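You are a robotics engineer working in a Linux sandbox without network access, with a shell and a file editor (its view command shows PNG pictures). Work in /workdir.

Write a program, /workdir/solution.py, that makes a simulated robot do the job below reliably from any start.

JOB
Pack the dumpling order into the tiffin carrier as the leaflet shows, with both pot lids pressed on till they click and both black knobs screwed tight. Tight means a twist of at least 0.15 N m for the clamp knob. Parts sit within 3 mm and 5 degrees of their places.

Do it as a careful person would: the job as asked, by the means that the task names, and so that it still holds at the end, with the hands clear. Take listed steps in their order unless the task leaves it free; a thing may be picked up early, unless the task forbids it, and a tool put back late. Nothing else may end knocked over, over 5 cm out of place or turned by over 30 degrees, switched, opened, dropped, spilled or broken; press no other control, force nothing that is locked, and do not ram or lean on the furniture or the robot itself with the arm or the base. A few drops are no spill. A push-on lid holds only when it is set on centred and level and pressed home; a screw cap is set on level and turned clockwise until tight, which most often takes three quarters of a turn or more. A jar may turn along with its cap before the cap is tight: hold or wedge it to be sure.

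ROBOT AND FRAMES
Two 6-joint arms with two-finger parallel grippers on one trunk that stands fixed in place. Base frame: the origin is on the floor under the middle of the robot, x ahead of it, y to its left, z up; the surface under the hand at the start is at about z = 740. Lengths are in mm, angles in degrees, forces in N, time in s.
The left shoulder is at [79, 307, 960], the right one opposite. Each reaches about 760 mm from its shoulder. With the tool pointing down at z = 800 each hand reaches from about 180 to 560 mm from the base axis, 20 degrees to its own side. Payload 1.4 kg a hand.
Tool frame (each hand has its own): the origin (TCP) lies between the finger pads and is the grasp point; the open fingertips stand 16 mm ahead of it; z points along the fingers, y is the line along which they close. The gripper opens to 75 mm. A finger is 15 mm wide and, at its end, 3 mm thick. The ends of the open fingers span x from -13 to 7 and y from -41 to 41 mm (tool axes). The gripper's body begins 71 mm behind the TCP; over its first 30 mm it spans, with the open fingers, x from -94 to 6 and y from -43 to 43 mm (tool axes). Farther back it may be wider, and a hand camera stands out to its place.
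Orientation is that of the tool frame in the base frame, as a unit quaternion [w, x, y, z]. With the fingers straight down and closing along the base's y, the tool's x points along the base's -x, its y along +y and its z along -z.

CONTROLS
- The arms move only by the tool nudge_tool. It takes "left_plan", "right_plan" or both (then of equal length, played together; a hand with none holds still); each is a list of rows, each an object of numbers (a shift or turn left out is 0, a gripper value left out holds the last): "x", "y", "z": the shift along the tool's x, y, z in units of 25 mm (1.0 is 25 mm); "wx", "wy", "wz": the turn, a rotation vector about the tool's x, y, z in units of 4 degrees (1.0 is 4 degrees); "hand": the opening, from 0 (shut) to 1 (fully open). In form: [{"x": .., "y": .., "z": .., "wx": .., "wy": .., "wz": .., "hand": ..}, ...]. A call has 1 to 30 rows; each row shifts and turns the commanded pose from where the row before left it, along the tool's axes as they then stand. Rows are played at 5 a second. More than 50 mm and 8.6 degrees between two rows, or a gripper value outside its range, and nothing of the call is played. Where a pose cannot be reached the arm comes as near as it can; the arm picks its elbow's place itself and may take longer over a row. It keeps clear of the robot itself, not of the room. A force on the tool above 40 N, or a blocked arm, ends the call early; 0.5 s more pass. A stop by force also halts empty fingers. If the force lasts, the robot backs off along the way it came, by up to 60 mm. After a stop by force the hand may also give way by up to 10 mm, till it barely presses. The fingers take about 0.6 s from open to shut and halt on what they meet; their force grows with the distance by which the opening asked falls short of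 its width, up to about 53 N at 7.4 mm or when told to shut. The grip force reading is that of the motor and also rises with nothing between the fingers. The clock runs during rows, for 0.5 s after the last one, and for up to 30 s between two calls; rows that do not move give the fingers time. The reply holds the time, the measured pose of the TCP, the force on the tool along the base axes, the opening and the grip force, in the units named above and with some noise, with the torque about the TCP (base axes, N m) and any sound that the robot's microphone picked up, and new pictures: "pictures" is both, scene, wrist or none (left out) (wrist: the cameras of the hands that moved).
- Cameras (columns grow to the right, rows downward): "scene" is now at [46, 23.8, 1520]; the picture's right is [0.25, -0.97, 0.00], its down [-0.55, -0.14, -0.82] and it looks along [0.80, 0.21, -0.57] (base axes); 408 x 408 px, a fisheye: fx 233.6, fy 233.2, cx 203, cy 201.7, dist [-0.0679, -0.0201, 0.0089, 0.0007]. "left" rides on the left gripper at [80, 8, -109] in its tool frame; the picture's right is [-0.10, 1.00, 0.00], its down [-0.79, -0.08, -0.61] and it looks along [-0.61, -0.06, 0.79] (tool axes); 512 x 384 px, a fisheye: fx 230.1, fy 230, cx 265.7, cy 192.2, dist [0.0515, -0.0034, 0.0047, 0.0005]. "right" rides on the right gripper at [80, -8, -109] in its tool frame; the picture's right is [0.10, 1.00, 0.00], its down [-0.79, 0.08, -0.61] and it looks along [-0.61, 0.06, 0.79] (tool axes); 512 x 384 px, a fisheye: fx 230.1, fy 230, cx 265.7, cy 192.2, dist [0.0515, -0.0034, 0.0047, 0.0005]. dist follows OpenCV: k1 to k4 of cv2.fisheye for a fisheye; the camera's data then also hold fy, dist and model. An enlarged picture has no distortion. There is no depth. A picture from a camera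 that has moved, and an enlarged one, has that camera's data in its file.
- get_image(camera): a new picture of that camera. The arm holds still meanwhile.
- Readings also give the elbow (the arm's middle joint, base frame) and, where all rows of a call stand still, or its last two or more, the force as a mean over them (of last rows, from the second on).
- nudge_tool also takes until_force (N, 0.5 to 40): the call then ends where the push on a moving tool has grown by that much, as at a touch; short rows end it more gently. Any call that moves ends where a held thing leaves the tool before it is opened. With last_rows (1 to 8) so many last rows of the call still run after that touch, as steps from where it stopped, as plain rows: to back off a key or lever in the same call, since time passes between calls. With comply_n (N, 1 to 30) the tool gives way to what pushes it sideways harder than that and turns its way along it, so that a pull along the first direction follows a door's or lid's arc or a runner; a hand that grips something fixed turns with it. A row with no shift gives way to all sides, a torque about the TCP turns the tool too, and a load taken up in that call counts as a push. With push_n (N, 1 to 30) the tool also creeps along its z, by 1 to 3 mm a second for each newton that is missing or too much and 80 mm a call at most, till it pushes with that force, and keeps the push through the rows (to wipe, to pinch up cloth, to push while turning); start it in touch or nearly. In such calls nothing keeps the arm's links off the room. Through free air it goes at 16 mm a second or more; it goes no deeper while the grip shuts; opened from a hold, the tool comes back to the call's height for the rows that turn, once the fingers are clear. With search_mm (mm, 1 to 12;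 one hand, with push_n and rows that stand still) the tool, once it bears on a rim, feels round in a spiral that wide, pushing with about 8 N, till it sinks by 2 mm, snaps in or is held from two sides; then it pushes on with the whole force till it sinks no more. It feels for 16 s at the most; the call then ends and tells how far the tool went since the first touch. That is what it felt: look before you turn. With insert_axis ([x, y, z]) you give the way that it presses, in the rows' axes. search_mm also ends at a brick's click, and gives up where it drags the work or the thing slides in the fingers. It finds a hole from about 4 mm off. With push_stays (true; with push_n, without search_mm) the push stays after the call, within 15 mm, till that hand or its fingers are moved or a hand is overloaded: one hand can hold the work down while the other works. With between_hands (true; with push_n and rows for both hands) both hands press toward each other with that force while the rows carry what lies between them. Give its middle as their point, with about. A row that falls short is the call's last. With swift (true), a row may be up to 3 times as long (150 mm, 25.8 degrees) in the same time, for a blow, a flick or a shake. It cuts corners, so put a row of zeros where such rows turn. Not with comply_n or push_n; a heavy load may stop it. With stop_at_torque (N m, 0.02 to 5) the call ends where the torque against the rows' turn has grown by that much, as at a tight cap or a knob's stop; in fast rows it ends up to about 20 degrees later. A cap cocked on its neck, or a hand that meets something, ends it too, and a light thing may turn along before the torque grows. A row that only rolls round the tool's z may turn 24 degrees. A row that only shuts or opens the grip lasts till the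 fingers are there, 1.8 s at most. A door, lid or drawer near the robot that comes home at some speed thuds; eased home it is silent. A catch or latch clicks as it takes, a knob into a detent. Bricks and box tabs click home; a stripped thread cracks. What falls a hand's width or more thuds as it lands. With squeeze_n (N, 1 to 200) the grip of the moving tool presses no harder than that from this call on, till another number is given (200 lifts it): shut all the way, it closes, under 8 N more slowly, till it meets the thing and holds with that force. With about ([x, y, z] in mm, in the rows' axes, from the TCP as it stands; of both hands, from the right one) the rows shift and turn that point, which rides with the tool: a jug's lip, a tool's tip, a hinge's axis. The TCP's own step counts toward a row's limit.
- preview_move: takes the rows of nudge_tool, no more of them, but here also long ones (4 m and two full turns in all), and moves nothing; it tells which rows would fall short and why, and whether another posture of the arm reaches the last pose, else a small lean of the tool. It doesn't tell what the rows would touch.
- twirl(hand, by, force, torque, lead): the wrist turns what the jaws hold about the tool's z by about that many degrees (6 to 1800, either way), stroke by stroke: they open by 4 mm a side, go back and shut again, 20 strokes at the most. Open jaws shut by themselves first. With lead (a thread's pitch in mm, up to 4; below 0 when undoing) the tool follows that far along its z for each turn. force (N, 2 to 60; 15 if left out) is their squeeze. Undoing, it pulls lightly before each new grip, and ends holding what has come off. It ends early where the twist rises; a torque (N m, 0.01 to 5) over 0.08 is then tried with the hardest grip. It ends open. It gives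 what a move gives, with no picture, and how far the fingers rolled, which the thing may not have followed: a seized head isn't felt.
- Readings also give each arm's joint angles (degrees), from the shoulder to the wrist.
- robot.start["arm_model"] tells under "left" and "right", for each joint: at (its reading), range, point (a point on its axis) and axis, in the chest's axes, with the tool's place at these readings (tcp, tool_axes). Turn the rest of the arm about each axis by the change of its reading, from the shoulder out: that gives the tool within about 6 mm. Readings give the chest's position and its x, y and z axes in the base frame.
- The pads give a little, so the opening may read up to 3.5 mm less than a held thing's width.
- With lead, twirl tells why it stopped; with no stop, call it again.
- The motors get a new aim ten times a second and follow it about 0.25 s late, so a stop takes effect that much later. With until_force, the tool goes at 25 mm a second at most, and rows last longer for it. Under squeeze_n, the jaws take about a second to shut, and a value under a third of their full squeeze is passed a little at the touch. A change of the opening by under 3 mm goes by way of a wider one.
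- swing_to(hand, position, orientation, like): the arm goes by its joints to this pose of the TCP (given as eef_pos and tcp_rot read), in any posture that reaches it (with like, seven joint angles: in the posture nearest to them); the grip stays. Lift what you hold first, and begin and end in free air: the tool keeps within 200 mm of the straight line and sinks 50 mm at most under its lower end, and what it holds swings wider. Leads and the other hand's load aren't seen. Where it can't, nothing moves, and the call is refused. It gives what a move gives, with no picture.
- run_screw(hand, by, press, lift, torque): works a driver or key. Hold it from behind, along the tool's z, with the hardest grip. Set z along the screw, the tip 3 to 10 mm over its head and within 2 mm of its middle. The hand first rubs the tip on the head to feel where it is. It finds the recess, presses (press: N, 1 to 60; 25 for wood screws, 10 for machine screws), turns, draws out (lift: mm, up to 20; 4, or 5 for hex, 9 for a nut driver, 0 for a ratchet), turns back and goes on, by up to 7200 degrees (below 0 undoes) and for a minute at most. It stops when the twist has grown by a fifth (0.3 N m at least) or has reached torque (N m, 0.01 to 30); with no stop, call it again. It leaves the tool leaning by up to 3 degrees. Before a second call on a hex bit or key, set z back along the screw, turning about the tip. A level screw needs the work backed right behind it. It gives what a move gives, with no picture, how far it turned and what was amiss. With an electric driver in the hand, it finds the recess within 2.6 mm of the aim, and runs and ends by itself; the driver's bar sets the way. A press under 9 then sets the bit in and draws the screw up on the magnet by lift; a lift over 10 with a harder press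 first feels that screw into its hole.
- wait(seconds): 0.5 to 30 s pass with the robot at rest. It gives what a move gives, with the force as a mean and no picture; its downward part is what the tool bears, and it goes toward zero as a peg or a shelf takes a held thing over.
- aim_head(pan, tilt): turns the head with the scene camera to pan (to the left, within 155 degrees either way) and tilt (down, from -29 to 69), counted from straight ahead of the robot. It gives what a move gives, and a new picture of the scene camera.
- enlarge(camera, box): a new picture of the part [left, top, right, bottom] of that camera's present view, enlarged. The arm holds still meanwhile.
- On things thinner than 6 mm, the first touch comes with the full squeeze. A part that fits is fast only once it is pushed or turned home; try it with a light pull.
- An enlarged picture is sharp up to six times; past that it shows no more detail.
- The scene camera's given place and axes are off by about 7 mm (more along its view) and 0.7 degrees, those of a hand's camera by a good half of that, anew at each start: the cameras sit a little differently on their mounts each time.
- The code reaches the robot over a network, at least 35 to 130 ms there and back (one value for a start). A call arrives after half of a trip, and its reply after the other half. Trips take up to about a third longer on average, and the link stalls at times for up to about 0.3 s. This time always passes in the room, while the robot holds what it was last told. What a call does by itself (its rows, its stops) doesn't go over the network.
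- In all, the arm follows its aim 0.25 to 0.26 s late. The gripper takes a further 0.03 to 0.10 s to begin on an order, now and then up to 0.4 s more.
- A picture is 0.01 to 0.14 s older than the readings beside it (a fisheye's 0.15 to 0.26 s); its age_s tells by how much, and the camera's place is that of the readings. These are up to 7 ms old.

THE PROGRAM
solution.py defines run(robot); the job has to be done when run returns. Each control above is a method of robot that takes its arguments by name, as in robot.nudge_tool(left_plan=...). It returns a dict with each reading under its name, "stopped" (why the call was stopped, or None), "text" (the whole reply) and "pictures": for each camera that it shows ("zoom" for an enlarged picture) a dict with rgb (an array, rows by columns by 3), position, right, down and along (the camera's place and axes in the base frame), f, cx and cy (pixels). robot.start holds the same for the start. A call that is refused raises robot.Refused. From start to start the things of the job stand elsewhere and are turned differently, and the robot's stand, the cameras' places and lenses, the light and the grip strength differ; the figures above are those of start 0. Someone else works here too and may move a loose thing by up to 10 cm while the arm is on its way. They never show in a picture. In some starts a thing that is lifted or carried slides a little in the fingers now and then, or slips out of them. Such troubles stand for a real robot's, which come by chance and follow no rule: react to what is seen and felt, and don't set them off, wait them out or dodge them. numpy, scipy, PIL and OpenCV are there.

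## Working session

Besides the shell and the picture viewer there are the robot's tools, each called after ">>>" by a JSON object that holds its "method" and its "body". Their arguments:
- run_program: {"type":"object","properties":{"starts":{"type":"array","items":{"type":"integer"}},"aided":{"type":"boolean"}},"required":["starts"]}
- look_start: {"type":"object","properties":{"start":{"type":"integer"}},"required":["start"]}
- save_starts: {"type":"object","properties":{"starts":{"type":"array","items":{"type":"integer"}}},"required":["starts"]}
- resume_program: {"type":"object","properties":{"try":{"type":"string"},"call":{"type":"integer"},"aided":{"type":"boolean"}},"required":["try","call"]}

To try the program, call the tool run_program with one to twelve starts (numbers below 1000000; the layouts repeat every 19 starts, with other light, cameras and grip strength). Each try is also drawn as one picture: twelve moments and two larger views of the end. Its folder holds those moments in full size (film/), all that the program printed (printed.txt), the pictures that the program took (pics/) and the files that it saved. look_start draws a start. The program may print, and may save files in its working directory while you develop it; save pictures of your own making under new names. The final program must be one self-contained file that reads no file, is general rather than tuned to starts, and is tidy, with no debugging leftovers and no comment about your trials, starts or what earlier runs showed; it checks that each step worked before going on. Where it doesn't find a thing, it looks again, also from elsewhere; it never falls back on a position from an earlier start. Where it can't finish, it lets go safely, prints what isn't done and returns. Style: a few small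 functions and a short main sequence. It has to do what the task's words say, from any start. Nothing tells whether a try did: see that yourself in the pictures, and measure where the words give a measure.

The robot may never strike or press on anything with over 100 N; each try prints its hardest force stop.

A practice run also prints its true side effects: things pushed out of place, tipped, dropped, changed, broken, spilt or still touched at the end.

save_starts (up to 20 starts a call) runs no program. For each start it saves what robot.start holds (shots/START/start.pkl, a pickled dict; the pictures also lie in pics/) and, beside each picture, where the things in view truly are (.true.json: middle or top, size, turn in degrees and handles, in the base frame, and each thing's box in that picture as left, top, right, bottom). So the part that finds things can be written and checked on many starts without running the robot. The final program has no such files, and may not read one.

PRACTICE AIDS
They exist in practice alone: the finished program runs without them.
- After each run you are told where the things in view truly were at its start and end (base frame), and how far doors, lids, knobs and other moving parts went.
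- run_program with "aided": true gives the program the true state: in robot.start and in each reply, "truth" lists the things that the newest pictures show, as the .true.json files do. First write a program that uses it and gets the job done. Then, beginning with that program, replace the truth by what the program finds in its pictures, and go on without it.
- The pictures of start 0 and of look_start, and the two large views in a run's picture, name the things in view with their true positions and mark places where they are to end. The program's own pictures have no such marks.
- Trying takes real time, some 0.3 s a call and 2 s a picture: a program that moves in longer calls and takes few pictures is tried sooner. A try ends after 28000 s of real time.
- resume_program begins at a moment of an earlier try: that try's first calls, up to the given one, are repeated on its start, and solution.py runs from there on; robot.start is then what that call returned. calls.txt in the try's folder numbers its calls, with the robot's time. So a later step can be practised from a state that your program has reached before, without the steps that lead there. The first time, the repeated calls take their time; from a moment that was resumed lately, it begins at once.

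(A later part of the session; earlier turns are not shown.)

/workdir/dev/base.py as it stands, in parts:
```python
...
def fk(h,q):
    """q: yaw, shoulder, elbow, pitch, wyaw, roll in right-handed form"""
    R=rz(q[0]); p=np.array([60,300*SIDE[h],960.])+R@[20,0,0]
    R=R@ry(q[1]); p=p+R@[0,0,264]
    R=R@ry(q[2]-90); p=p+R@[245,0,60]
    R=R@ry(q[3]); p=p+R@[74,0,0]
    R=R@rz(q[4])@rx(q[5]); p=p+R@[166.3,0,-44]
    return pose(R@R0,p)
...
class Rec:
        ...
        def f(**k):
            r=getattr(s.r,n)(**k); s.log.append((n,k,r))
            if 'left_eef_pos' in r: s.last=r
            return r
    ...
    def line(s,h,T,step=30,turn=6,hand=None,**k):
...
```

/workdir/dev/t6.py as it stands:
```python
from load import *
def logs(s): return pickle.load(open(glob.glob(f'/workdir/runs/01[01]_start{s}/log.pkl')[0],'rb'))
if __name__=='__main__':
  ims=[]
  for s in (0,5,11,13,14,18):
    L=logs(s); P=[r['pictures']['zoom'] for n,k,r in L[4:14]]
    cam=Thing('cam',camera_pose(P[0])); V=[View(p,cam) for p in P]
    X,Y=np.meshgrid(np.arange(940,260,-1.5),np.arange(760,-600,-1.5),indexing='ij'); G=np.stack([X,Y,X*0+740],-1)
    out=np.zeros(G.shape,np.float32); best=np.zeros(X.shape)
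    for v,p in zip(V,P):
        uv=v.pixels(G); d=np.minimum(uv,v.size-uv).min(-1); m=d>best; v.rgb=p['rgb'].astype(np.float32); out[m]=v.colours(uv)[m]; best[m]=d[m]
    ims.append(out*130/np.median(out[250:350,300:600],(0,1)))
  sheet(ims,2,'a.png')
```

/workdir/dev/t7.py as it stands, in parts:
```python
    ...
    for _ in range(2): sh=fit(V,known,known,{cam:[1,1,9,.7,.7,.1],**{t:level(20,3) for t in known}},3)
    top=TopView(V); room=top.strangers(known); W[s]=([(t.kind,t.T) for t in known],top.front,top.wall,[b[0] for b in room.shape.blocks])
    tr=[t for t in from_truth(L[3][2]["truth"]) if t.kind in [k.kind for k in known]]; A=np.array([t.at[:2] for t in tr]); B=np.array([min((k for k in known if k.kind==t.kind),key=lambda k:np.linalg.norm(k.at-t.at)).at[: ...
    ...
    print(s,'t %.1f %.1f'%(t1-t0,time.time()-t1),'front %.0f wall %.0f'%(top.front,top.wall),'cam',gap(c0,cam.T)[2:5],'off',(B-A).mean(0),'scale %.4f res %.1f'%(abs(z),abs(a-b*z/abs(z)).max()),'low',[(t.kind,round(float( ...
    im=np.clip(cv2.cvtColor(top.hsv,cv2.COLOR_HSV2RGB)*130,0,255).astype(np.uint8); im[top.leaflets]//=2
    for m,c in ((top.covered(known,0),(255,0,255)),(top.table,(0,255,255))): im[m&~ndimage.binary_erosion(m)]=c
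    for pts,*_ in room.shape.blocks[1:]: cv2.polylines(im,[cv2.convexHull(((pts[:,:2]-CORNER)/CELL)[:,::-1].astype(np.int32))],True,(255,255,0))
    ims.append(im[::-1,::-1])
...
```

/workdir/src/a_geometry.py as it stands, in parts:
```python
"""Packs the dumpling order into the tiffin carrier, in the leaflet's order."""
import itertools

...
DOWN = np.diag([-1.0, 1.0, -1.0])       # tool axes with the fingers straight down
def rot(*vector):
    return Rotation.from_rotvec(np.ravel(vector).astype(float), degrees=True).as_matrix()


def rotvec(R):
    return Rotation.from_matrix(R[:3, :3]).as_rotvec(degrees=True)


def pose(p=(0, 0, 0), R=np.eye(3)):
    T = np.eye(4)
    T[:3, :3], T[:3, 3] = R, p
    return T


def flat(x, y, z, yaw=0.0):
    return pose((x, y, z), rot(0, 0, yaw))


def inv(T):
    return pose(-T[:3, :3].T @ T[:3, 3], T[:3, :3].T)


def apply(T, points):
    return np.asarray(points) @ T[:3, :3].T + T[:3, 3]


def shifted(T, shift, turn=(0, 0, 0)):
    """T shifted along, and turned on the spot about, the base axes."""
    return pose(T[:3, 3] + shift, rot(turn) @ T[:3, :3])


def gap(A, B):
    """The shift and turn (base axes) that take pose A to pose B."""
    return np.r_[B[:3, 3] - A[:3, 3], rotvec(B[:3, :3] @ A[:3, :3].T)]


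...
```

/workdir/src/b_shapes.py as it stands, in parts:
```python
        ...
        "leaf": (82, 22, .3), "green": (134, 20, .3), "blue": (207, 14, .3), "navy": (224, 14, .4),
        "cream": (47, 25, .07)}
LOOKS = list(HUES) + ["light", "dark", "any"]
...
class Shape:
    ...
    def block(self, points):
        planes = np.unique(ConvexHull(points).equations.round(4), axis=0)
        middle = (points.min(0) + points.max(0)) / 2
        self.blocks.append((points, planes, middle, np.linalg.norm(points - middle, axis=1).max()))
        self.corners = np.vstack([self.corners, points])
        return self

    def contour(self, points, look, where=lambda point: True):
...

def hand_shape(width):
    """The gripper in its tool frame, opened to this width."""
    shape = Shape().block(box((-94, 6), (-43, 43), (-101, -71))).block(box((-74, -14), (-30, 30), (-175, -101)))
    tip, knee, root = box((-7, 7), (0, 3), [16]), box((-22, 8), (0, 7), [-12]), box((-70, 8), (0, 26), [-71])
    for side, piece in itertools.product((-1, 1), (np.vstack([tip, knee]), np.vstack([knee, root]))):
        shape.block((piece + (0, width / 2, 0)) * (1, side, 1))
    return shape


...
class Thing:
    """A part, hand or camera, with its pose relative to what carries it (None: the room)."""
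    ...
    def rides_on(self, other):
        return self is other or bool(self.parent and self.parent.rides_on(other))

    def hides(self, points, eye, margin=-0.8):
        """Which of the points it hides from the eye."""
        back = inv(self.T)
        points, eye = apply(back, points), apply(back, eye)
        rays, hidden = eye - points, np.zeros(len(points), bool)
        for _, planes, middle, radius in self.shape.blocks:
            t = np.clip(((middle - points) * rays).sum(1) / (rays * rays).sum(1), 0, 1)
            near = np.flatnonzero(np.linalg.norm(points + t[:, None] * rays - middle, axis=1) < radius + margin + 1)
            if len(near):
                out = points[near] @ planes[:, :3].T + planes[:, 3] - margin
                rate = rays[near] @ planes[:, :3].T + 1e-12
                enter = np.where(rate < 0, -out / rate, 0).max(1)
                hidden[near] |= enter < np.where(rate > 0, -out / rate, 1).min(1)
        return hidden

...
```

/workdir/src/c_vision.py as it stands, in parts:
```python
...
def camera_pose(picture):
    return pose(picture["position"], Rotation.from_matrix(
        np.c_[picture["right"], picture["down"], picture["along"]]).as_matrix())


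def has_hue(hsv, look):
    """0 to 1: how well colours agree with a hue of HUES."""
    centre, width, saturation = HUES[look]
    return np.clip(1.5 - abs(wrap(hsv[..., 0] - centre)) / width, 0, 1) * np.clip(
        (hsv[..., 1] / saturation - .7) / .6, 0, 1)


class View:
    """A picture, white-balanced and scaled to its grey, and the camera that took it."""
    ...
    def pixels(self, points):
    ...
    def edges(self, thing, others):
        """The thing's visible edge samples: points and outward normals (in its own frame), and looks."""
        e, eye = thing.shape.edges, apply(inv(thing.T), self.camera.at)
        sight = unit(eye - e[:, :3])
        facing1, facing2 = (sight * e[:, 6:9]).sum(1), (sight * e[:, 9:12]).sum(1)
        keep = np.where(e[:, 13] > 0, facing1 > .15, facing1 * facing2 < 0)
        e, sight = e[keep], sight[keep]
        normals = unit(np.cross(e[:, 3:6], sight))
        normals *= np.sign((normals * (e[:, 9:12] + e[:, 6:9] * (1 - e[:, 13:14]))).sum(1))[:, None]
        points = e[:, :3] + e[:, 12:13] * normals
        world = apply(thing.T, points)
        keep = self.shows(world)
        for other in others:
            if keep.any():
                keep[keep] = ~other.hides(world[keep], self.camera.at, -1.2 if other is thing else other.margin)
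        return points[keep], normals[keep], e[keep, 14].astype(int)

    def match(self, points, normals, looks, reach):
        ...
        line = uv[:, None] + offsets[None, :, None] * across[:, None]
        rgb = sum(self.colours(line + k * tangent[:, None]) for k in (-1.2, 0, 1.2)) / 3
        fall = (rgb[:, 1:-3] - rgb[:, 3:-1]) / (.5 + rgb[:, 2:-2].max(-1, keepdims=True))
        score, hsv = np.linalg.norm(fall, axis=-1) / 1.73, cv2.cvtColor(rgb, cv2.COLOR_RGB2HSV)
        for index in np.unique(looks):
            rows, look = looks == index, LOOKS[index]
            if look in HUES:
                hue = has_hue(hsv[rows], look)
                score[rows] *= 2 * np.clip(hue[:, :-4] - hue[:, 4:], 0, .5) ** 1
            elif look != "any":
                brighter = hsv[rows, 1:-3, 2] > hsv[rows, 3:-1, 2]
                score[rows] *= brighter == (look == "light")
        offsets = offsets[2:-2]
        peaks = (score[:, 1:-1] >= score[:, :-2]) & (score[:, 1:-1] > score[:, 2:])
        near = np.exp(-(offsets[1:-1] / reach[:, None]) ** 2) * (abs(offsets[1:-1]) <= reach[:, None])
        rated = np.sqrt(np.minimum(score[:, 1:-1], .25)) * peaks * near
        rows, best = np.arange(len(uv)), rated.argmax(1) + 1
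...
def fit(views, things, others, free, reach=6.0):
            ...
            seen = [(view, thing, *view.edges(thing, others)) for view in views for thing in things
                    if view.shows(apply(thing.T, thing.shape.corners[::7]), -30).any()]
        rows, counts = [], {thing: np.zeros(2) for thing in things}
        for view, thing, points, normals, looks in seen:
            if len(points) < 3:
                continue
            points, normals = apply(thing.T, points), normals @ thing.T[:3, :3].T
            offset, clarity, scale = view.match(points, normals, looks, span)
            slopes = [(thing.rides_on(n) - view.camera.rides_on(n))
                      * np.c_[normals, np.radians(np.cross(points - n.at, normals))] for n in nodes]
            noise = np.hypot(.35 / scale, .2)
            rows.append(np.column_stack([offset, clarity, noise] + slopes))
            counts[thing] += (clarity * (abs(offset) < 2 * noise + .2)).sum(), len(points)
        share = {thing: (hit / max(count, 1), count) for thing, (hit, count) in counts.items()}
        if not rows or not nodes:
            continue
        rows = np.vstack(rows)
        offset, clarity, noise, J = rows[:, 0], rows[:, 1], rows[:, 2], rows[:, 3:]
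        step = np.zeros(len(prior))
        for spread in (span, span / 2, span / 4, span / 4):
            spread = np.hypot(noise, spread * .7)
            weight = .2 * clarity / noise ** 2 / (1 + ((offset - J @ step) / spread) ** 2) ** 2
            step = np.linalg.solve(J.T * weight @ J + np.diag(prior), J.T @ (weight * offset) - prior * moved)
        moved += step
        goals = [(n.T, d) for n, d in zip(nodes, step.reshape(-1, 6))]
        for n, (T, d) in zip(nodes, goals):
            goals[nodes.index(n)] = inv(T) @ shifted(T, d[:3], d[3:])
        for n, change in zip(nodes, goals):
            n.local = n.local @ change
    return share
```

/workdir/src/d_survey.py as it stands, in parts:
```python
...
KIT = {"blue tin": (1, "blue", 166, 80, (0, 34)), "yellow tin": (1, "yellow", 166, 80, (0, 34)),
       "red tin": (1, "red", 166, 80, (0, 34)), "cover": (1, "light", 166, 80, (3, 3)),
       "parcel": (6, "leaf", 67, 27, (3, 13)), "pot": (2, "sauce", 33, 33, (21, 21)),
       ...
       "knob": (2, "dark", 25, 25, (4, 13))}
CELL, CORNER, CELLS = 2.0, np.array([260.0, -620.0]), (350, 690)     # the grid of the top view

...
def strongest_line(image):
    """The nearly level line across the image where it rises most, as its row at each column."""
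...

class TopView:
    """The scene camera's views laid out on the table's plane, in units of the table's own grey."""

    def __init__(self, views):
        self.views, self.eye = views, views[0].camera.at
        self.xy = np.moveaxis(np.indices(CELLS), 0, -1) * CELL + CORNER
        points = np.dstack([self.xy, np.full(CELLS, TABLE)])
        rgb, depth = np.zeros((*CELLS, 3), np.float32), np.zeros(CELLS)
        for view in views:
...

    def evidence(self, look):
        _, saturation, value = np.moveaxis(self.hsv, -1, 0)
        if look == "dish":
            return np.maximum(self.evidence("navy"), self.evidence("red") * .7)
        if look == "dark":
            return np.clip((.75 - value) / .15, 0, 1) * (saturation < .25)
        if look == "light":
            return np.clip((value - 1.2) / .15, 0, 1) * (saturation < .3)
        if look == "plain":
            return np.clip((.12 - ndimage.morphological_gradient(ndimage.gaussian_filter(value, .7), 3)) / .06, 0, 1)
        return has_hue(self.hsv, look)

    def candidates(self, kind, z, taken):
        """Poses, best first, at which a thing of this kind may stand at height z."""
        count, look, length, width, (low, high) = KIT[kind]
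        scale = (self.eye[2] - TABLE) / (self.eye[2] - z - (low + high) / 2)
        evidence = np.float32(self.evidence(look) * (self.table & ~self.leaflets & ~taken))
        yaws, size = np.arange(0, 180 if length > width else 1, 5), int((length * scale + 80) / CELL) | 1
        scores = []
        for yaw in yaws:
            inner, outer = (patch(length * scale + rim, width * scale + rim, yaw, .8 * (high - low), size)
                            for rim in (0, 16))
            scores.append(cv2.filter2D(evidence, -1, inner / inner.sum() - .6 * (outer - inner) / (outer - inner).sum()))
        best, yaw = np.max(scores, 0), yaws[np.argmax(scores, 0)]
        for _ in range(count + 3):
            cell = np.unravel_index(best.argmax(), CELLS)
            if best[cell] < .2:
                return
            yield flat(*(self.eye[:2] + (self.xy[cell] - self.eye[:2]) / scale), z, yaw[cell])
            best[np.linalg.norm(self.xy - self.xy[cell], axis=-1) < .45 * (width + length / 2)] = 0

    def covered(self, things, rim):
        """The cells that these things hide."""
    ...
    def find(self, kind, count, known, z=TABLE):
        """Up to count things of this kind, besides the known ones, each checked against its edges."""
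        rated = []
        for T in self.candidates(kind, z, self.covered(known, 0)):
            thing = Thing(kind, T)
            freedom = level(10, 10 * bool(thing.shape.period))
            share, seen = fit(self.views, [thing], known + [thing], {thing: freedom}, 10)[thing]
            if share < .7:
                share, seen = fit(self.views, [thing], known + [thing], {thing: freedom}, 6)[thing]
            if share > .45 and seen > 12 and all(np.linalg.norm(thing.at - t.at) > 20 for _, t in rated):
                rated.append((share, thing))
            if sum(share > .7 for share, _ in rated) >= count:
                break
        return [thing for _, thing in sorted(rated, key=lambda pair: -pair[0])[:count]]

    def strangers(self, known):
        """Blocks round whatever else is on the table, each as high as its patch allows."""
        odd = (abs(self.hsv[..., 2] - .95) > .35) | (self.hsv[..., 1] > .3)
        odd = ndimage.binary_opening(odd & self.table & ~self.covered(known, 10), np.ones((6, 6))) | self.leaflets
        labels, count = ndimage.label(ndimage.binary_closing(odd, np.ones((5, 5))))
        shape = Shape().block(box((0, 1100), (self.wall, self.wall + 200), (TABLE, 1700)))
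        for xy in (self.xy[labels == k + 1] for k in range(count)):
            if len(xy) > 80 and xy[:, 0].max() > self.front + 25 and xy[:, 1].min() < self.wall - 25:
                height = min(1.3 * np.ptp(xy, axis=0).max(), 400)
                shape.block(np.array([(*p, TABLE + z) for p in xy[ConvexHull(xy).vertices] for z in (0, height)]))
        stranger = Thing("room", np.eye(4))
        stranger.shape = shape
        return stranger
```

View /workdir/pics/a.png

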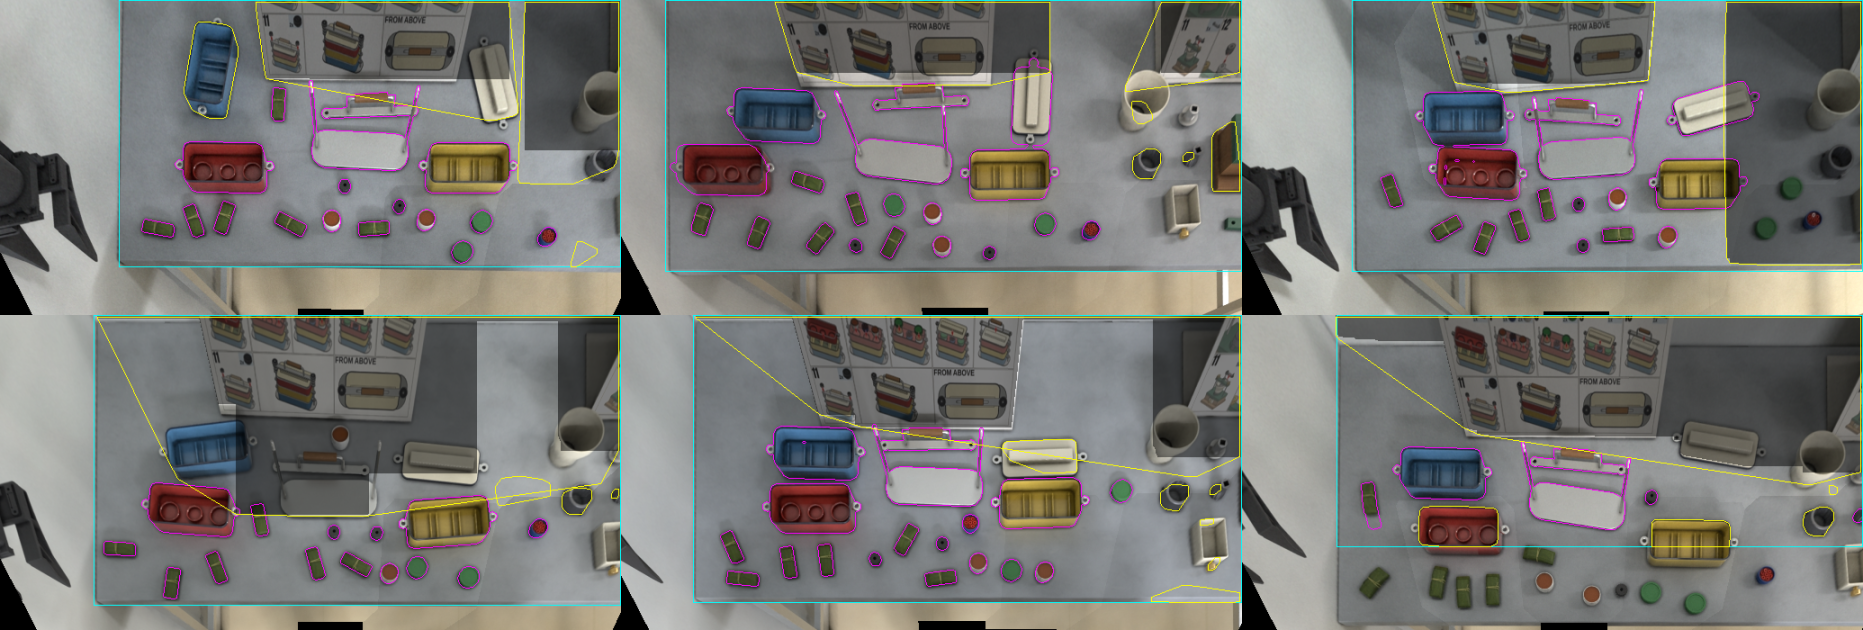

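```bash
cd /workdir; python3 - <<'E'
s=open('src/d_survey.py').read()
s=s.replace("np.array([260.0, -620.0]), (350, 690)","np.array([220.0, -640.0]), (370, 710)")
a=s.index('class TopView'); b=s.index('    def evidence')
s=s[:a]+'''def mosaic(views, points):
    """The colours at the points, each from the view that has it farthest inside, all at one exposure."""
    rgb, depth = np.zeros(points.shape, np.float32), np.zeros(points.shape[:2])
    for view in views:
        uv = view.pixels(points)
        colours, inside = view.colours(uv) * view.grey, np.minimum(uv, view.size - uv).min(-1)
        both = (inside > 2) & (depth > 2)
        if both.sum() > 200:
            colours *= np.median((rgb[both] + 1) / (colours[both] + 1), 0)
        rgb[inside > depth], depth = colours[inside > depth], np.maximum(inside, depth)
    return rgb, depth > 0


def lighting(value, bare):
    """The smooth brightness of the bare table."""
    u, v = np.indices(CELLS) / 400
    terms = np.dstack([u ** i * v ** j for i in range(3) for j in range(5 - i)])
    A, b = terms[bare][::9], np.log(value[bare][::9] + .01)
    smooth, weight = np.median(b), np.ones(len(b))
    for spread in (.25, .15, .1, .06, .05, .05):
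        weight = 1 / (1 + ((b - smooth) / spread) ** 2) ** 2
        factors = np.linalg.solve(A.T * weight @ A + np.eye(A.shape[1]) * .003, A.T @ (weight * b))
        smooth = A @ factors
    return np.exp(np.clip(terms @ factors, -.6, .6))


class TopView:
    """The scene camera's views laid out on the table's plane, in units of the table's own grey."""

    def __init__(self, views):
        self.views, self.eye = views, views[0].camera.at
        self.xy = np.moveaxis(np.indices(CELLS), 0, -1) * CELL + CORNER
        rgb, seen = mosaic(views, np.dstack([self.xy, np.full(CELLS, TABLE)]))
        self.hsv = cv2.cvtColor(rgb / np.median(rgb[120:240, 150:500], (0, 1)), cv2.COLOR_RGB2HSV)
        self.front = CORNER[0] + CELL * strongest_line(-self.hsv[:150, 150:450, 1]).max() + 10
        self.wall = CORNER[1] + CELL * (500 + strongest_line(self.hsv[120:280, 500:, 2].T).min())
        self.table = (self.xy[..., 0] > self.front - 5) & (self.xy[..., 1] < self.wall + 5) & seen
        self.hsv[..., 2] /= lighting(self.hsv[..., 2], self.table & (self.evidence("plain") > .9)
                                     & (self.hsv[..., 1] < .1) & (self.xy[..., 0] < self.front + 480))

'''+s[b:]
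s=s.replace("return np.clip((.75 - value) / .15, 0, 1) * (saturation < .25)","return np.clip((.75 - value) / .15, 0, 1) * (saturation < .25) - 2 * ndimage.maximum_filter(value > 1.45, 5)")
s=s.replace("return np.clip((value - 1.2) / .15, 0, 1) * (saturation < .3)","return np.clip((value - 1.15) / .15, 0, 1) * (saturation < .3) - .7 * (value < .8) - (saturation > .3)")
s=s.replace("(self.table & ~self.leaflets & ~taken)","(self.table & ~taken)")
a=s.index('    def strangers')
s=s[:a]+'''    def strangers(self, known):
        """The height of the wall and of whatever else is on the table, each as high as its patch allows."""
        odd = (abs(self.hsv[..., 2] - .95) > .33) | (self.hsv[..., 1] > .3)
        odd = ndimage.binary_opening(odd & self.table & ~self.covered(known, 10), np.ones((3, 3)))
        labels, _ = ndimage.label(ndimage.binary_fill_holes(ndimage.binary_closing(odd, np.ones((9, 9)))))
        heights = np.where(self.xy[..., 1] > self.wall, 1700, TABLE)
        for k, (rows, _) in enumerate(ndimage.find_objects(labels)):
            if (labels == k + 1).sum() > 100:
                heights[labels == k + 1] = TABLE + min(1.3 * CELL * (rows.stop - rows.start), 400)
        return heights


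'''
s=s.replace("    smooth, weight = np.median(b), np.ones(len(b))\n","    smooth = np.median(b)\n")
s=s.replace('''            if share < .7:
                share, seen = fit(self.views, [thing], known + [thing], {thing: freedom}, 6)[thing]
''','''            for _ in range(2 * (.2 < share < .7)):
                share, seen = fit(self.views, [thing], known + [thing], {thing: freedom}, 14)[thing]
''')
open('src/d_survey.py','w').write(s)
s=open('dev/t7.py').read()
s=s.replace("[b[0] for b in room.shape.blocks]","room").replace("im[top.leaflets]//=2","im[room>740,2]//=3")
s='\n'.join(l for l in s.split('\n') if 'polylines' not in l)
open('dev/t7.py','w').write(s)
E
cd dev; OMP_NUM_THREADS=1 python3 t7.py "range(19)"
```

```text
0 t 5.4 2.3 front 376 wall 491 cam [1.41 0.54 0.62] off [-4.65 -2.28] scale 1.0008 res 2.3 low []
  missing cover 1
1 t 4.7 2.1 front 380 wall 611 cam [ 2.67 -0.82  0.11] off [-2.14 12.71] scale 0.9998 res 1.2 low []
2 t 5.7 2.2 front 324 wall 499 cam [-0.71  0.31 -0.3 ] off [-3.71  3.4 ] scale 1.0007 res 1.3 low []
3 t 4.3 2.3 front 368 wall 655 cam [ 3.68 -0.04  0.37] off [-14.89   8.66] scale 1.0017 res 1.4 low []
4 t 6.0 2.4 front 367 wall 505 cam [ 1.29 -0.28  0.87] off [-12.72   9.31] scale 1.0004 res 1.2 low [('dish', 0.66)]
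5 t 5.6 2.5 front 316 wall 543 cam [-1.62  0.63  0.63] off [-11.88  -0.57] scale 1.0007 res 1.7 low []
  missing cover 1
6 t 5.6 2.5 front 426 wall 542 cam [15.95 -0.37  0.57] off [ 2.12 -4.64] scale 0.9986 res 1.7 low [('dish', 0.72)]
  missing cover 1
7 t 6.2 2.2 front 328 wall 592 cam [15.86  0.34  0.46] off [ 0.83 -3.09] scale 0.9997 res 1.0 low [('blue tin', 0.71)]
  missing knob 1
8 t 5.8 2.3 front 317 wall 627 cam [-0.49  0.34  0.74] off [-11.94 -13.08] scale 0.9990 res 1.9 low [('dish', 0.69)]
9 t 4.7 2.3 front 374 wall 647 cam [-2.56 -0.29 -0.2 ] off [-1.22  1.81] scale 1.0018 res 1.2 low [('blue tin', 0.67)]
10 t 4.6 2.4 front 370 wall 598 cam [-3.11 -0.18  0.03] off [-5.85  2.5 ] scale 1.0003 res 1.0 low [('blue tin', 0.65)]
11 t 4.5 2.1 front 368 wall 663 cam [5.61 0.11 0.27] off [-14.57  15.09] scale 1.0008 res 1.1 low []
  missing cover 1
12 t 4.6 2.0 front 317 wall 545 cam [-0.7  -0.02 -0.39] off [-13.47  -0.52] scale 1.0004 res 0.7 low []
  missing cover 1
13 t 6.0 2.3 front 416 wall 544 cam [ 1.53 -0.69  0.97] off [-6.74 -0.81] scale 1.0006 res 1.4 low []
  missing cover 1
14 t 5.0 2.1 front 319 wall 550 cam [ 3.97 -0.05  0.73] off [-12.53   2.99] scale 0.9966 res 2.1 low [('blue tin', 0.72)]
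  missing knob 1
15 t 4.6 2.2 front 375 wall 599 cam [-2.5   0.06 -0.16] off [-4.82  1.69] scale 1.0001 res 1.5 low []
16 t 4.6 2.7 front 374 wall 491 cam [-4.52  0.12  0.01] off [-7.77  0.05] scale 1.0009 res 1.3 low []
17 t 5.5 2.5 front 280 wall 544 cam [8.   0.25 0.47] off [-0.6  -1.56] scale 1.0002 res 1.4 low []
18 t 4.5 2.4 front 423 wall 645 cam [ 9.36 -0.39  0.58] off [-5.43  0.12] scale 1.0013 res 1.3 low []
```

```bash
cd /workdir/dev; OMP_NUM_THREADS=1 python3 t7.py "[1,6,7,8,15,17]" >/dev/null
```

```text
(no output)
```

View /workdir/pics/a.png

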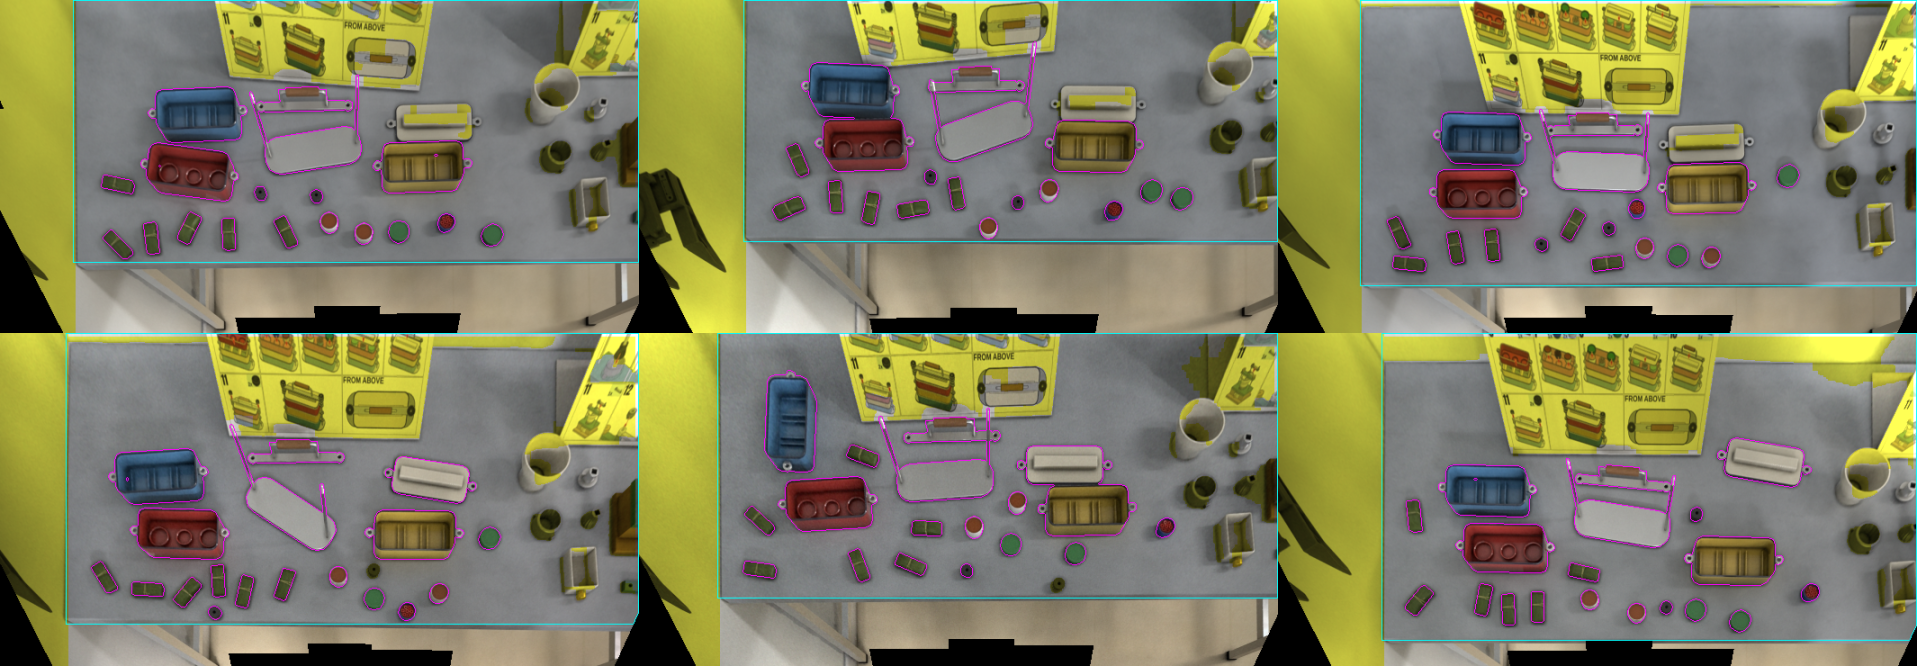

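```bash
cd /workdir; python3 - <<'E'
s=open('src/d_survey.py').read()
s=s.replace(" - 2 * ndimage.maximum_filter(value > 1.45, 5)","")
s=s.replace('''        if look == "light":
            return np.clip((value - 1.15) / .15, 0, 1) * (saturation < .3) - .7 * (value < .8) - (saturation > .3)
''','''        if look == "cream":
            return has_hue(self.hsv, look) * (value > .85) * (saturation < .3)
''').replace('"cover": (1, "light"','"cover": (1, "cream"')
s=s.replace('''        scores = []
''','''        scores, around = [], np.maximum(evidence, self.hsv[..., 2] > 1.4)
''').replace('''            scores.append(cv2.filter2D(evidence, -1, inner / inner.sum() - .6 * (outer - inner) / (outer - inner).sum()))
''','''            scores.append(cv2.filter2D(evidence, -1, inner / inner.sum())
                          - .6 * cv2.filter2D(around, -1, (outer - inner) / (outer - inner).sum()))
''').replace("range(count + 3)","range(count + 5)")
s=s.replace("odd = (abs(self.hsv[..., 2] - .95) > .33) | (self.hsv[..., 1] > .3)","odd = (abs(self.hsv[..., 2] - .95) > .33) | (self.hsv[..., 1] > .3) | (self.evidence(\"cream\") > .9)")
open('src/d_survey.py','w').write(s)
s=open('src/b_shapes.py').read()
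s=s.replace('"cream": (47, 25, .07)','"cream": (42, 22, .1)')
open('src/b_shapes.py','w').write(s)
E
cd dev; OMP_NUM_THREADS=1 python3 t7.py "range(19)" | cut -c1-150
```

```text
0 t 9.5 2.6 front 378 wall 491 cam [-0.76  0.48  0.4 ] off [-1.85 -3.16] scale 1.0003 res 1.0 low []
1 t 8.2 2.7 front 380 wall 611 cam [ 2.62 -0.82  0.11] off [-1.9  12.86] scale 1.0000 res 1.2 low []
2 t 9.1 2.7 front 324 wall 499 cam [-0.71  0.31 -0.3 ] off [-3.71  3.4 ] scale 1.0007 res 1.3 low []
3 t 8.4 2.6 front 368 wall 655 cam [ 3.68 -0.04  0.37] off [-14.89   8.66] scale 1.0017 res 1.4 low []
4 t 10.2 2.9 front 367 wall 505 cam [ 1.29 -0.28  0.87] off [-12.72   9.31] scale 1.0004 res 1.2 low [('dish', 0.66)]
5 t 9.5 2.7 front 316 wall 543 cam [-1.62  0.63  0.63] off [-11.88  -0.57] scale 1.0007 res 1.7 low []
6 t 9.8 3.1 front 424 wall 542 cam [15.92 -0.34  0.59] off [ 1.52 -4.19] scale 0.9993 res 1.7 low [('dish', 0.72)]
7 t 10.5 2.8 front 328 wall 593 cam [15.5   0.35  0.44] off [ 1.07 -2.96] scale 1.0000 res 1.0 low [('blue tin', 0.71)]
8 t 9.4 2.6 front 317 wall 627 cam [-0.49  0.34  0.74] off [-11.9 -13.1] scale 0.9990 res 1.9 low [('dish', 0.69)]
9 t 9.2 2.7 front 374 wall 647 cam [-2.56 -0.29 -0.2 ] off [-1.22  1.81] scale 1.0018 res 1.2 low [('blue tin', 0.67)]
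10 t 8.4 2.8 front 370 wall 598 cam [-3.11 -0.18  0.03] off [-5.85  2.5 ] scale 1.0003 res 1.0 low [('blue tin', 0.65)]
11 t 8.9 2.5 front 368 wall 663 cam [5.63 0.1  0.27] off [-14.58  15.08] scale 1.0008 res 1.1 low []
12 t 8.6 2.6 front 315 wall 546 cam [-1.1  -0.01 -0.42] off [-13.15  -0.27] scale 1.0007 res 0.8 low []
13 t 9.7 3.0 front 418 wall 544 cam [ 1.16 -0.7   0.94] off [-6.42 -0.85] scale 1.0008 res 1.5 low []
14 t 8.8 2.3 front 314 wall 550 cam [3.97 0.   0.77] off [-13.04   3.64] scale 0.9972 res 2.1 low [('blue tin', 0.71)]
15 t 8.5 2.6 front 375 wall 599 cam [-2.48  0.06 -0.16] off [-4.84  1.69] scale 1.0001 res 1.5 low []
16 t 8.8 2.8 front 374 wall 491 cam [-4.52  0.12  0.01] off [-7.77  0.05] scale 1.0009 res 1.3 low []
17 t 8.1 2.3 front 280 wall 544 cam [8.   0.25 0.47] off [-0.6  -1.56] scale 1.0002 res 1.4 low []
18 t 7.3 2.3 front 423 wall 645 cam [ 9.37 -0.39  0.58] off [-5.43  0.11] scale 1.0013 res 1.3 low []
```

```bash
cd /workdir; python3 - <<'E'
s=open('src/c_vision.py').read()
s=s.replace('''            slopes = [(thing.rides_on(n) - view.camera.rides_on(n))
                      * np.c_[normals, np.radians(np.cross(points - n.at, normals))] for n in nodes]
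''','''            slopes = np.zeros((len(points), len(nodes), 6))
            for k, n in enumerate(nodes):
                if sign := thing.rides_on(n) - view.camera.rides_on(n):
                    slopes[:, k] = sign * np.c_[normals, np.radians(np.cross(points - n.at, normals))]
''').replace("np.column_stack([offset, clarity, noise] + slopes)","np.c_[offset, clarity, noise, slopes.reshape(len(points), -1)]")
s=s.replace('''        goals = [(n.T, d) for n, d in zip(nodes, step.reshape(-1, 6))]
        for n, (T, d) in zip(nodes, goals):
            goals[nodes.index(n)] = inv(T) @ shifted(T, d[:3], d[3:])
        for n, change in zip(nodes, goals):
''','''        changes = [inv(n.T) @ shifted(n.T, d[:3], d[3:]) for n, d in zip(nodes, step.reshape(-1, 6))]
        for n, change in zip(nodes, changes):
''').replace("0, .5) ** 1","0, .5)")
s=s.replace('''        for other in others:
            if keep.any():''','''        for other in others:
            if keep.any() and other.may_hide(thing, self.camera.at):''')
s=s.replace("for spread in (span, span / 2, span / 4, span / 4):","for spread in (span, span / 2, span / 4, span / 4):")
open('src/c_vision.py','w').write(s)
s=open('src/b_shapes.py').read()
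s=s.replace('''    def hides(self''','''    def may_hide(self, other, eye):
        sights = np.array([self.at, other.at]) - eye
        ranges = np.linalg.norm(sights, axis=1)
        sizes = np.array([self.shape.size, other.shape.size]) / ranges
        return sizes.max() >= 1 or np.arccos(min(sights[0] @ sights[1] / ranges.prod(), 1)) < np.arcsin(sizes).sum()

    def hides(self''')
s=s.replace('''        self.corners = np.vstack([self.corners, points])
''','''        self.corners = np.vstack([self.corners, points])
        self.size = np.linalg.norm(self.corners, axis=1).max()
''')
open('src/b_shapes.py','w').write(s)
E
cat > src/e_arm.py <<'E'
# ---------------------------------------------------------------- an arm

SIDES = {"left": 1, "right": -1}
LIMITS = np.array([(-100, 100), (-85, 115), (20, 170), (-86, 86), (-84, 84), (-114, 114)])
SLACK = np.array([.12, .35, .35, .22, .25, .18])    # degrees by which a joint trails its aim, at the least
UPPER_ARM, FOREARM, FOREARM_BEND = 264.0, np.hypot(245, 60), np.degrees(np.arctan2(60, 245))
WRIST_TO_TOOL = pose((166.3, 0, -44), rot(0, 90, 0))


class Setback(Exception):
    """Something is not as expected: look again and start the step afresh."""


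def forward(side, q):
    """The tool's pose at the joint angles: base, shoulder, elbow, wrist pitch, wrist yaw, roll."""
    T = flat(60, 300 * SIDES[side], 960, q[0])
    for link, turn in (((20, 0, 0), (0, q[1], 0)), ((0, 0, UPPER_ARM), (0, q[2] - 90, 0)), ((245, 0, 60), (0, q[3], 0)),
                       ((74, 0, 0), (0, 0, q[4])), ((0, 0, 0), (q[5], 0, 0))):
        T = T @ pose(link, rot(turn))
    return T @ WRIST_TO_TOOL


def inverse(side, T):
    """The joint angles for tool poses (any number of them); the elbow is straight where they are too far."""
    W = T @ inv(WRIST_TO_TOOL)
    x, y, z = np.moveaxis(W[..., :3, 3] - (60, 300 * SIDES[side], 960), -1, 0)
    base = np.arctan2(y, x)
    c, s = np.cos(base)[..., None], np.sin(base)[..., None]
    ahead, aside = c * W[..., 0, :3] + s * W[..., 1, :3], c * W[..., 1, :3] - s * W[..., 0, :3]
    pitch = np.arctan2(-W[..., 2, 0], ahead[..., 0])
    r, z = np.hypot(x, y) - 20 - 74 * np.cos(pitch), z + 74 * np.sin(pitch)
    bend = np.arccos(np.clip((r * r + z * z - UPPER_ARM ** 2 - FOREARM ** 2) / (2 * UPPER_ARM * FOREARM), -1, 1))
    shoulder = np.arctan2(r, z) - np.arctan2(FOREARM * np.sin(bend), UPPER_ARM + FOREARM * np.cos(bend))
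    elbow = bend + np.radians(FOREARM_BEND)
    return np.degrees(np.stack([base, shoulder, elbow, pitch - shoulder - elbow + np.pi / 2,
                                np.arcsin(np.clip(aside[..., 0], -1, 1)), np.arctan2(-aside[..., 2], aside[..., 1])], -1))


def between(A, B, step=30.0, turn=6.0):
    """Poses from A (left out) to B in a straight line."""
    d = gap(A, B)
    count = int(max(np.linalg.norm(d[:3]) / step, np.linalg.norm(d[3:]) / turn)) + 1
    return [shifted(A, d[:3] * k / count, d[3:] * k / count) for k in range(1, count + 1)]


class Arm:
    """Moves a hand to true poses. How the readings err is learnt from the hand's camera."""

    def __init__(self, robot, side):
        self.robot, self.side, self.held = robot, side, None
        self.errors = np.zeros(18)      # of the joints, of the arm's foot and of the tool
        self.doubt = np.diag(np.r_[.5, 1, .5, 4, 1.5, 2, 9, 9, 9, .7, .7, .7, 2, 2, 2, .4, .4, .4] ** 2)
        self.rest = (np.zeros(6), np.zeros(3))      # what the last look left unexplained, and where
        self.hand = Thing("hand", np.eye(4))
        self.hand.margin = 1.5
        self.take(robot.start)
        self.command = self.read
        self.camera = Thing("camera", inv(self.read) @ camera_pose(robot.start["pictures"][side]))
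        self.camera.parent = self.hand
        self.learn(None, weights=(5, 5, 5, 99, 99, 99), q=inverse(side, pose((450, 250 * SIDES[side], 800), DOWN)))

    def take(self, reply):
        w, x, y, z = reply[self.side + "_tcp_rot"]
        self.read = pose(reply[self.side + "_eef_pos"], Rotation.from_quat([x, y, z, w]).as_matrix())
        self.q, self.width = inverse(self.side, self.read), reply[self.side + "_gripper_width"]
        self.reply, self.hand.shape = reply, hand_shape(round(self.width))
        T = self.model(self.q, self.errors)
        self.hand.T = shifted(T, *np.split(self.leftover(T), 2))
        return reply

    def model(self, q, errors):
        return (pose(errors[6:9], rot(errors[9:12])) @ forward(self.side, q + errors[:6])
                @ pose(errors[12:15], rot(errors[15:])))

    def leftover(self, T):
        return self.rest[0] * np.exp(-(np.linalg.norm(T[:3, 3] - self.rest[1]) / 150) ** 2)

    def slopes(self, q):
        T = self.model(q, self.errors)
        return np.array([gap(T, self.model(q, self.errors + d)) for d in np.eye(18) * .01]).T / .01

    def uncertainty(self):
        J = self.slopes(self.q)
        return np.hypot(np.sqrt(np.diag(J @ self.doubt @ J.T)), (2, 2, 2, .5, .5, .5))

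    def learn(self, T, weights=(1.2, 1.2, 1.2, .3, .3, .3), q=None):
        """Takes in that the hand is truly at T."""
        q = self.q if q is None else q
        T = forward(self.side, q) if T is None else T
        J, before = self.slopes(q), self.errors
        gain = self.doubt @ J.T @ np.linalg.inv(J @ self.doubt @ J.T + np.diag(np.square(weights)))
        for _ in range(3):
            self.errors = before + gain @ (gap(self.model(q, self.errors), T) + J @ (self.errors - before))
        self.doubt = self.doubt - gain @ J @ self.doubt
        self.rest = (gap(self.model(q, self.errors), T), T[:3, 3])

    def joints(self, T):
        """The readings of the joints at which the hand is truly at T (any number of poses)."""
        e = self.errors
        return inverse(self.side, inv(pose(e[6:9], rot(e[9:12]))) @ T @ inv(pose(e[12:15], rot(e[15:])))) - e[:6]

    def room(self, T):
        """How many degrees the joints stay inside their limits at T; below 0 where it is out of reach."""
        q = self.joints(T)
        q[..., 2] += self.errors[2] * (self.errors[2] < 0)
        return np.minimum(q - LIMITS[:, 0], LIMITS[:, 1] - q).min(-1)

    def aim(self, T):
        return self.joints(shifted(T, *np.split(-self.leftover(T), 2)))

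    def play(self, aims, opening=None, **options):
        """Runs through these aims of the joints, a row each. Returns why it was stopped, if it was."""
        for first in range(0, len(aims), 15):
            rows, poses = [], [self.command]
            for q in aims[first:first + 15]:
                for T in between(poses[-1], forward(self.side, q), 45, 8):
                    step = inv(poses[-1]) @ T
                    rows.append(dict(zip(("x", "y", "z", "wx", "wy", "wz"),
                                         map(float, np.r_[step[:3, 3] / 25, rotvec(step) / 4]))))
                    poses.append(T)
            if opening is not None:
                rows[0]["hand"] = float(np.clip(opening / 75, 0, 1))
            reply = self.take(self.robot.nudge_tool(**{self.side + "_plan": rows}, **options))
            self.command = poses[-1]
            if reply["stopped"]:
                self.command = min((T for A, B in zip(poses, poses[1:]) for T in between(A, B, .5, .5)),
                                   key=lambda T: np.linalg.norm(gap(T, self.read)))
                return reply["stopped"]

    def move(self, *goals, step=25.0, opening=None, **options):
        """Goes through the goals in straight lines."""
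        poses = [self.hand.T]
        for goal in goals:
            poses += between(poses[-1], goal, step, step / 4)
        return self.play([self.aim(T) for T in poses[1:]], opening, **options)

    def settle(self, goal, tolerance=.8, spots=((0, 0, 0),), tries=12):
        """Works the joints through their friction till the spots (tool frame) are where the goal has them."""
        wanted = self.aim(goal)
        for _ in range(tries):
            miss = np.linalg.norm(apply(goal, spots) - apply(self.hand.T, spots), axis=1).max()
            if miss < tolerance and np.linalg.norm(gap(goal, self.hand.T)[3:]) < 1:
                return True
            error, lead = wanted - self.q, inverse(self.side, self.command) - self.q
            sign = np.sign(error)
            aim = wanted + sign * np.clip(sign * lead, SLACK, 2)
            self.play([np.where(abs(error) > tolerance * np.array([.07, .07, .07, .13, .15, .25]), aim, self.q + lead)])
        return False

    def grip(self, opening, force=200):
        self.play([inverse(self.side, self.command)], opening, squeeze_n=force)
        return self.width

    def snap(self, around=None, size=60):
        """A view of the hand's camera: all of it, or enlarged to size (mm) round a point."""
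        if around is None:
            return View(self.robot.get_image(camera=self.side)["pictures"][self.side], self.camera)
        return enlarged(self.robot, self.side, View(self.robot.start["pictures"][self.side], self.camera), around, size)


def enlarged(robot, name, whole, around, size):
    middle, half = whole.pixels(around), whole.f[0] * size / 2 / np.linalg.norm(around - whole.camera.at)
    half = min(max(half, whole.size[0] / 12), whole.size[1] / 2 - 1)
    middle = np.clip(middle, half, whole.size - half)
    area = [int(v) for v in (*(middle - half), *(middle + half))]
    return View(robot.enlarge(camera=name, box=area)["pictures"]["zoom"], whole.camera)


E
python3 - <<'E'
s=open('/workdir/src/b_shapes.py').read()
s=s.replace("def hand_shape(width):","@functools.lru_cache(None)\ndef hand_shape(width):")
open('/workdir/src/b_shapes.py','w').write(s)
s=open('/workdir/src/a_geometry.py').read()
s=s.replace("import itertools","import functools\nimport itertools")
open('/workdir/src/a_geometry.py','w').write(s)
E
cd dev; cat > t9.py <<'E'
from t6 import *
import base
rng=np.random.default_rng(0)
for h in SIDES:
    q=np.array([10,20,80,40,10,50.]); print(abs(forward(h,q)-base.fk(h,q)).max(), inverse(h,forward(h,q)))
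for h in SIDES:
  for q in ([0,-25,70,30,0,0],[0,-30,80,20,0,0],[0,-40,80,40,0,0]):
    print(forward(h,np.array(q,float))[:3,3],forward(h,np.array(q,float))[:3,2])
E
python3 t9.py; grep -n "joints allow\|range" /workdir/start0/*.json /workdir/start0/*.txt 2>/dev/null | head
```

```text
1.6653345369377348e-16 [10. 20. 80. 40. 10. 50.]
1.6653345369377348e-16 [10. 20. 80. 40. 10. 50.]
[ 342.74  300.   1434.63] [0.97 0.   0.26]
[ 337.97  300.   1432.92] [0.94 0.   0.34]
[ 266.11  300.   1386.88] [0.98 0.   0.17]
[ 342.74 -300.   1434.63] [0.97 0.   0.26]
[ 337.97 -300.   1432.92] [0.94 0.   0.34]
[ 266.11 -300.   1386.88] [0.98 0.   0.17]
```

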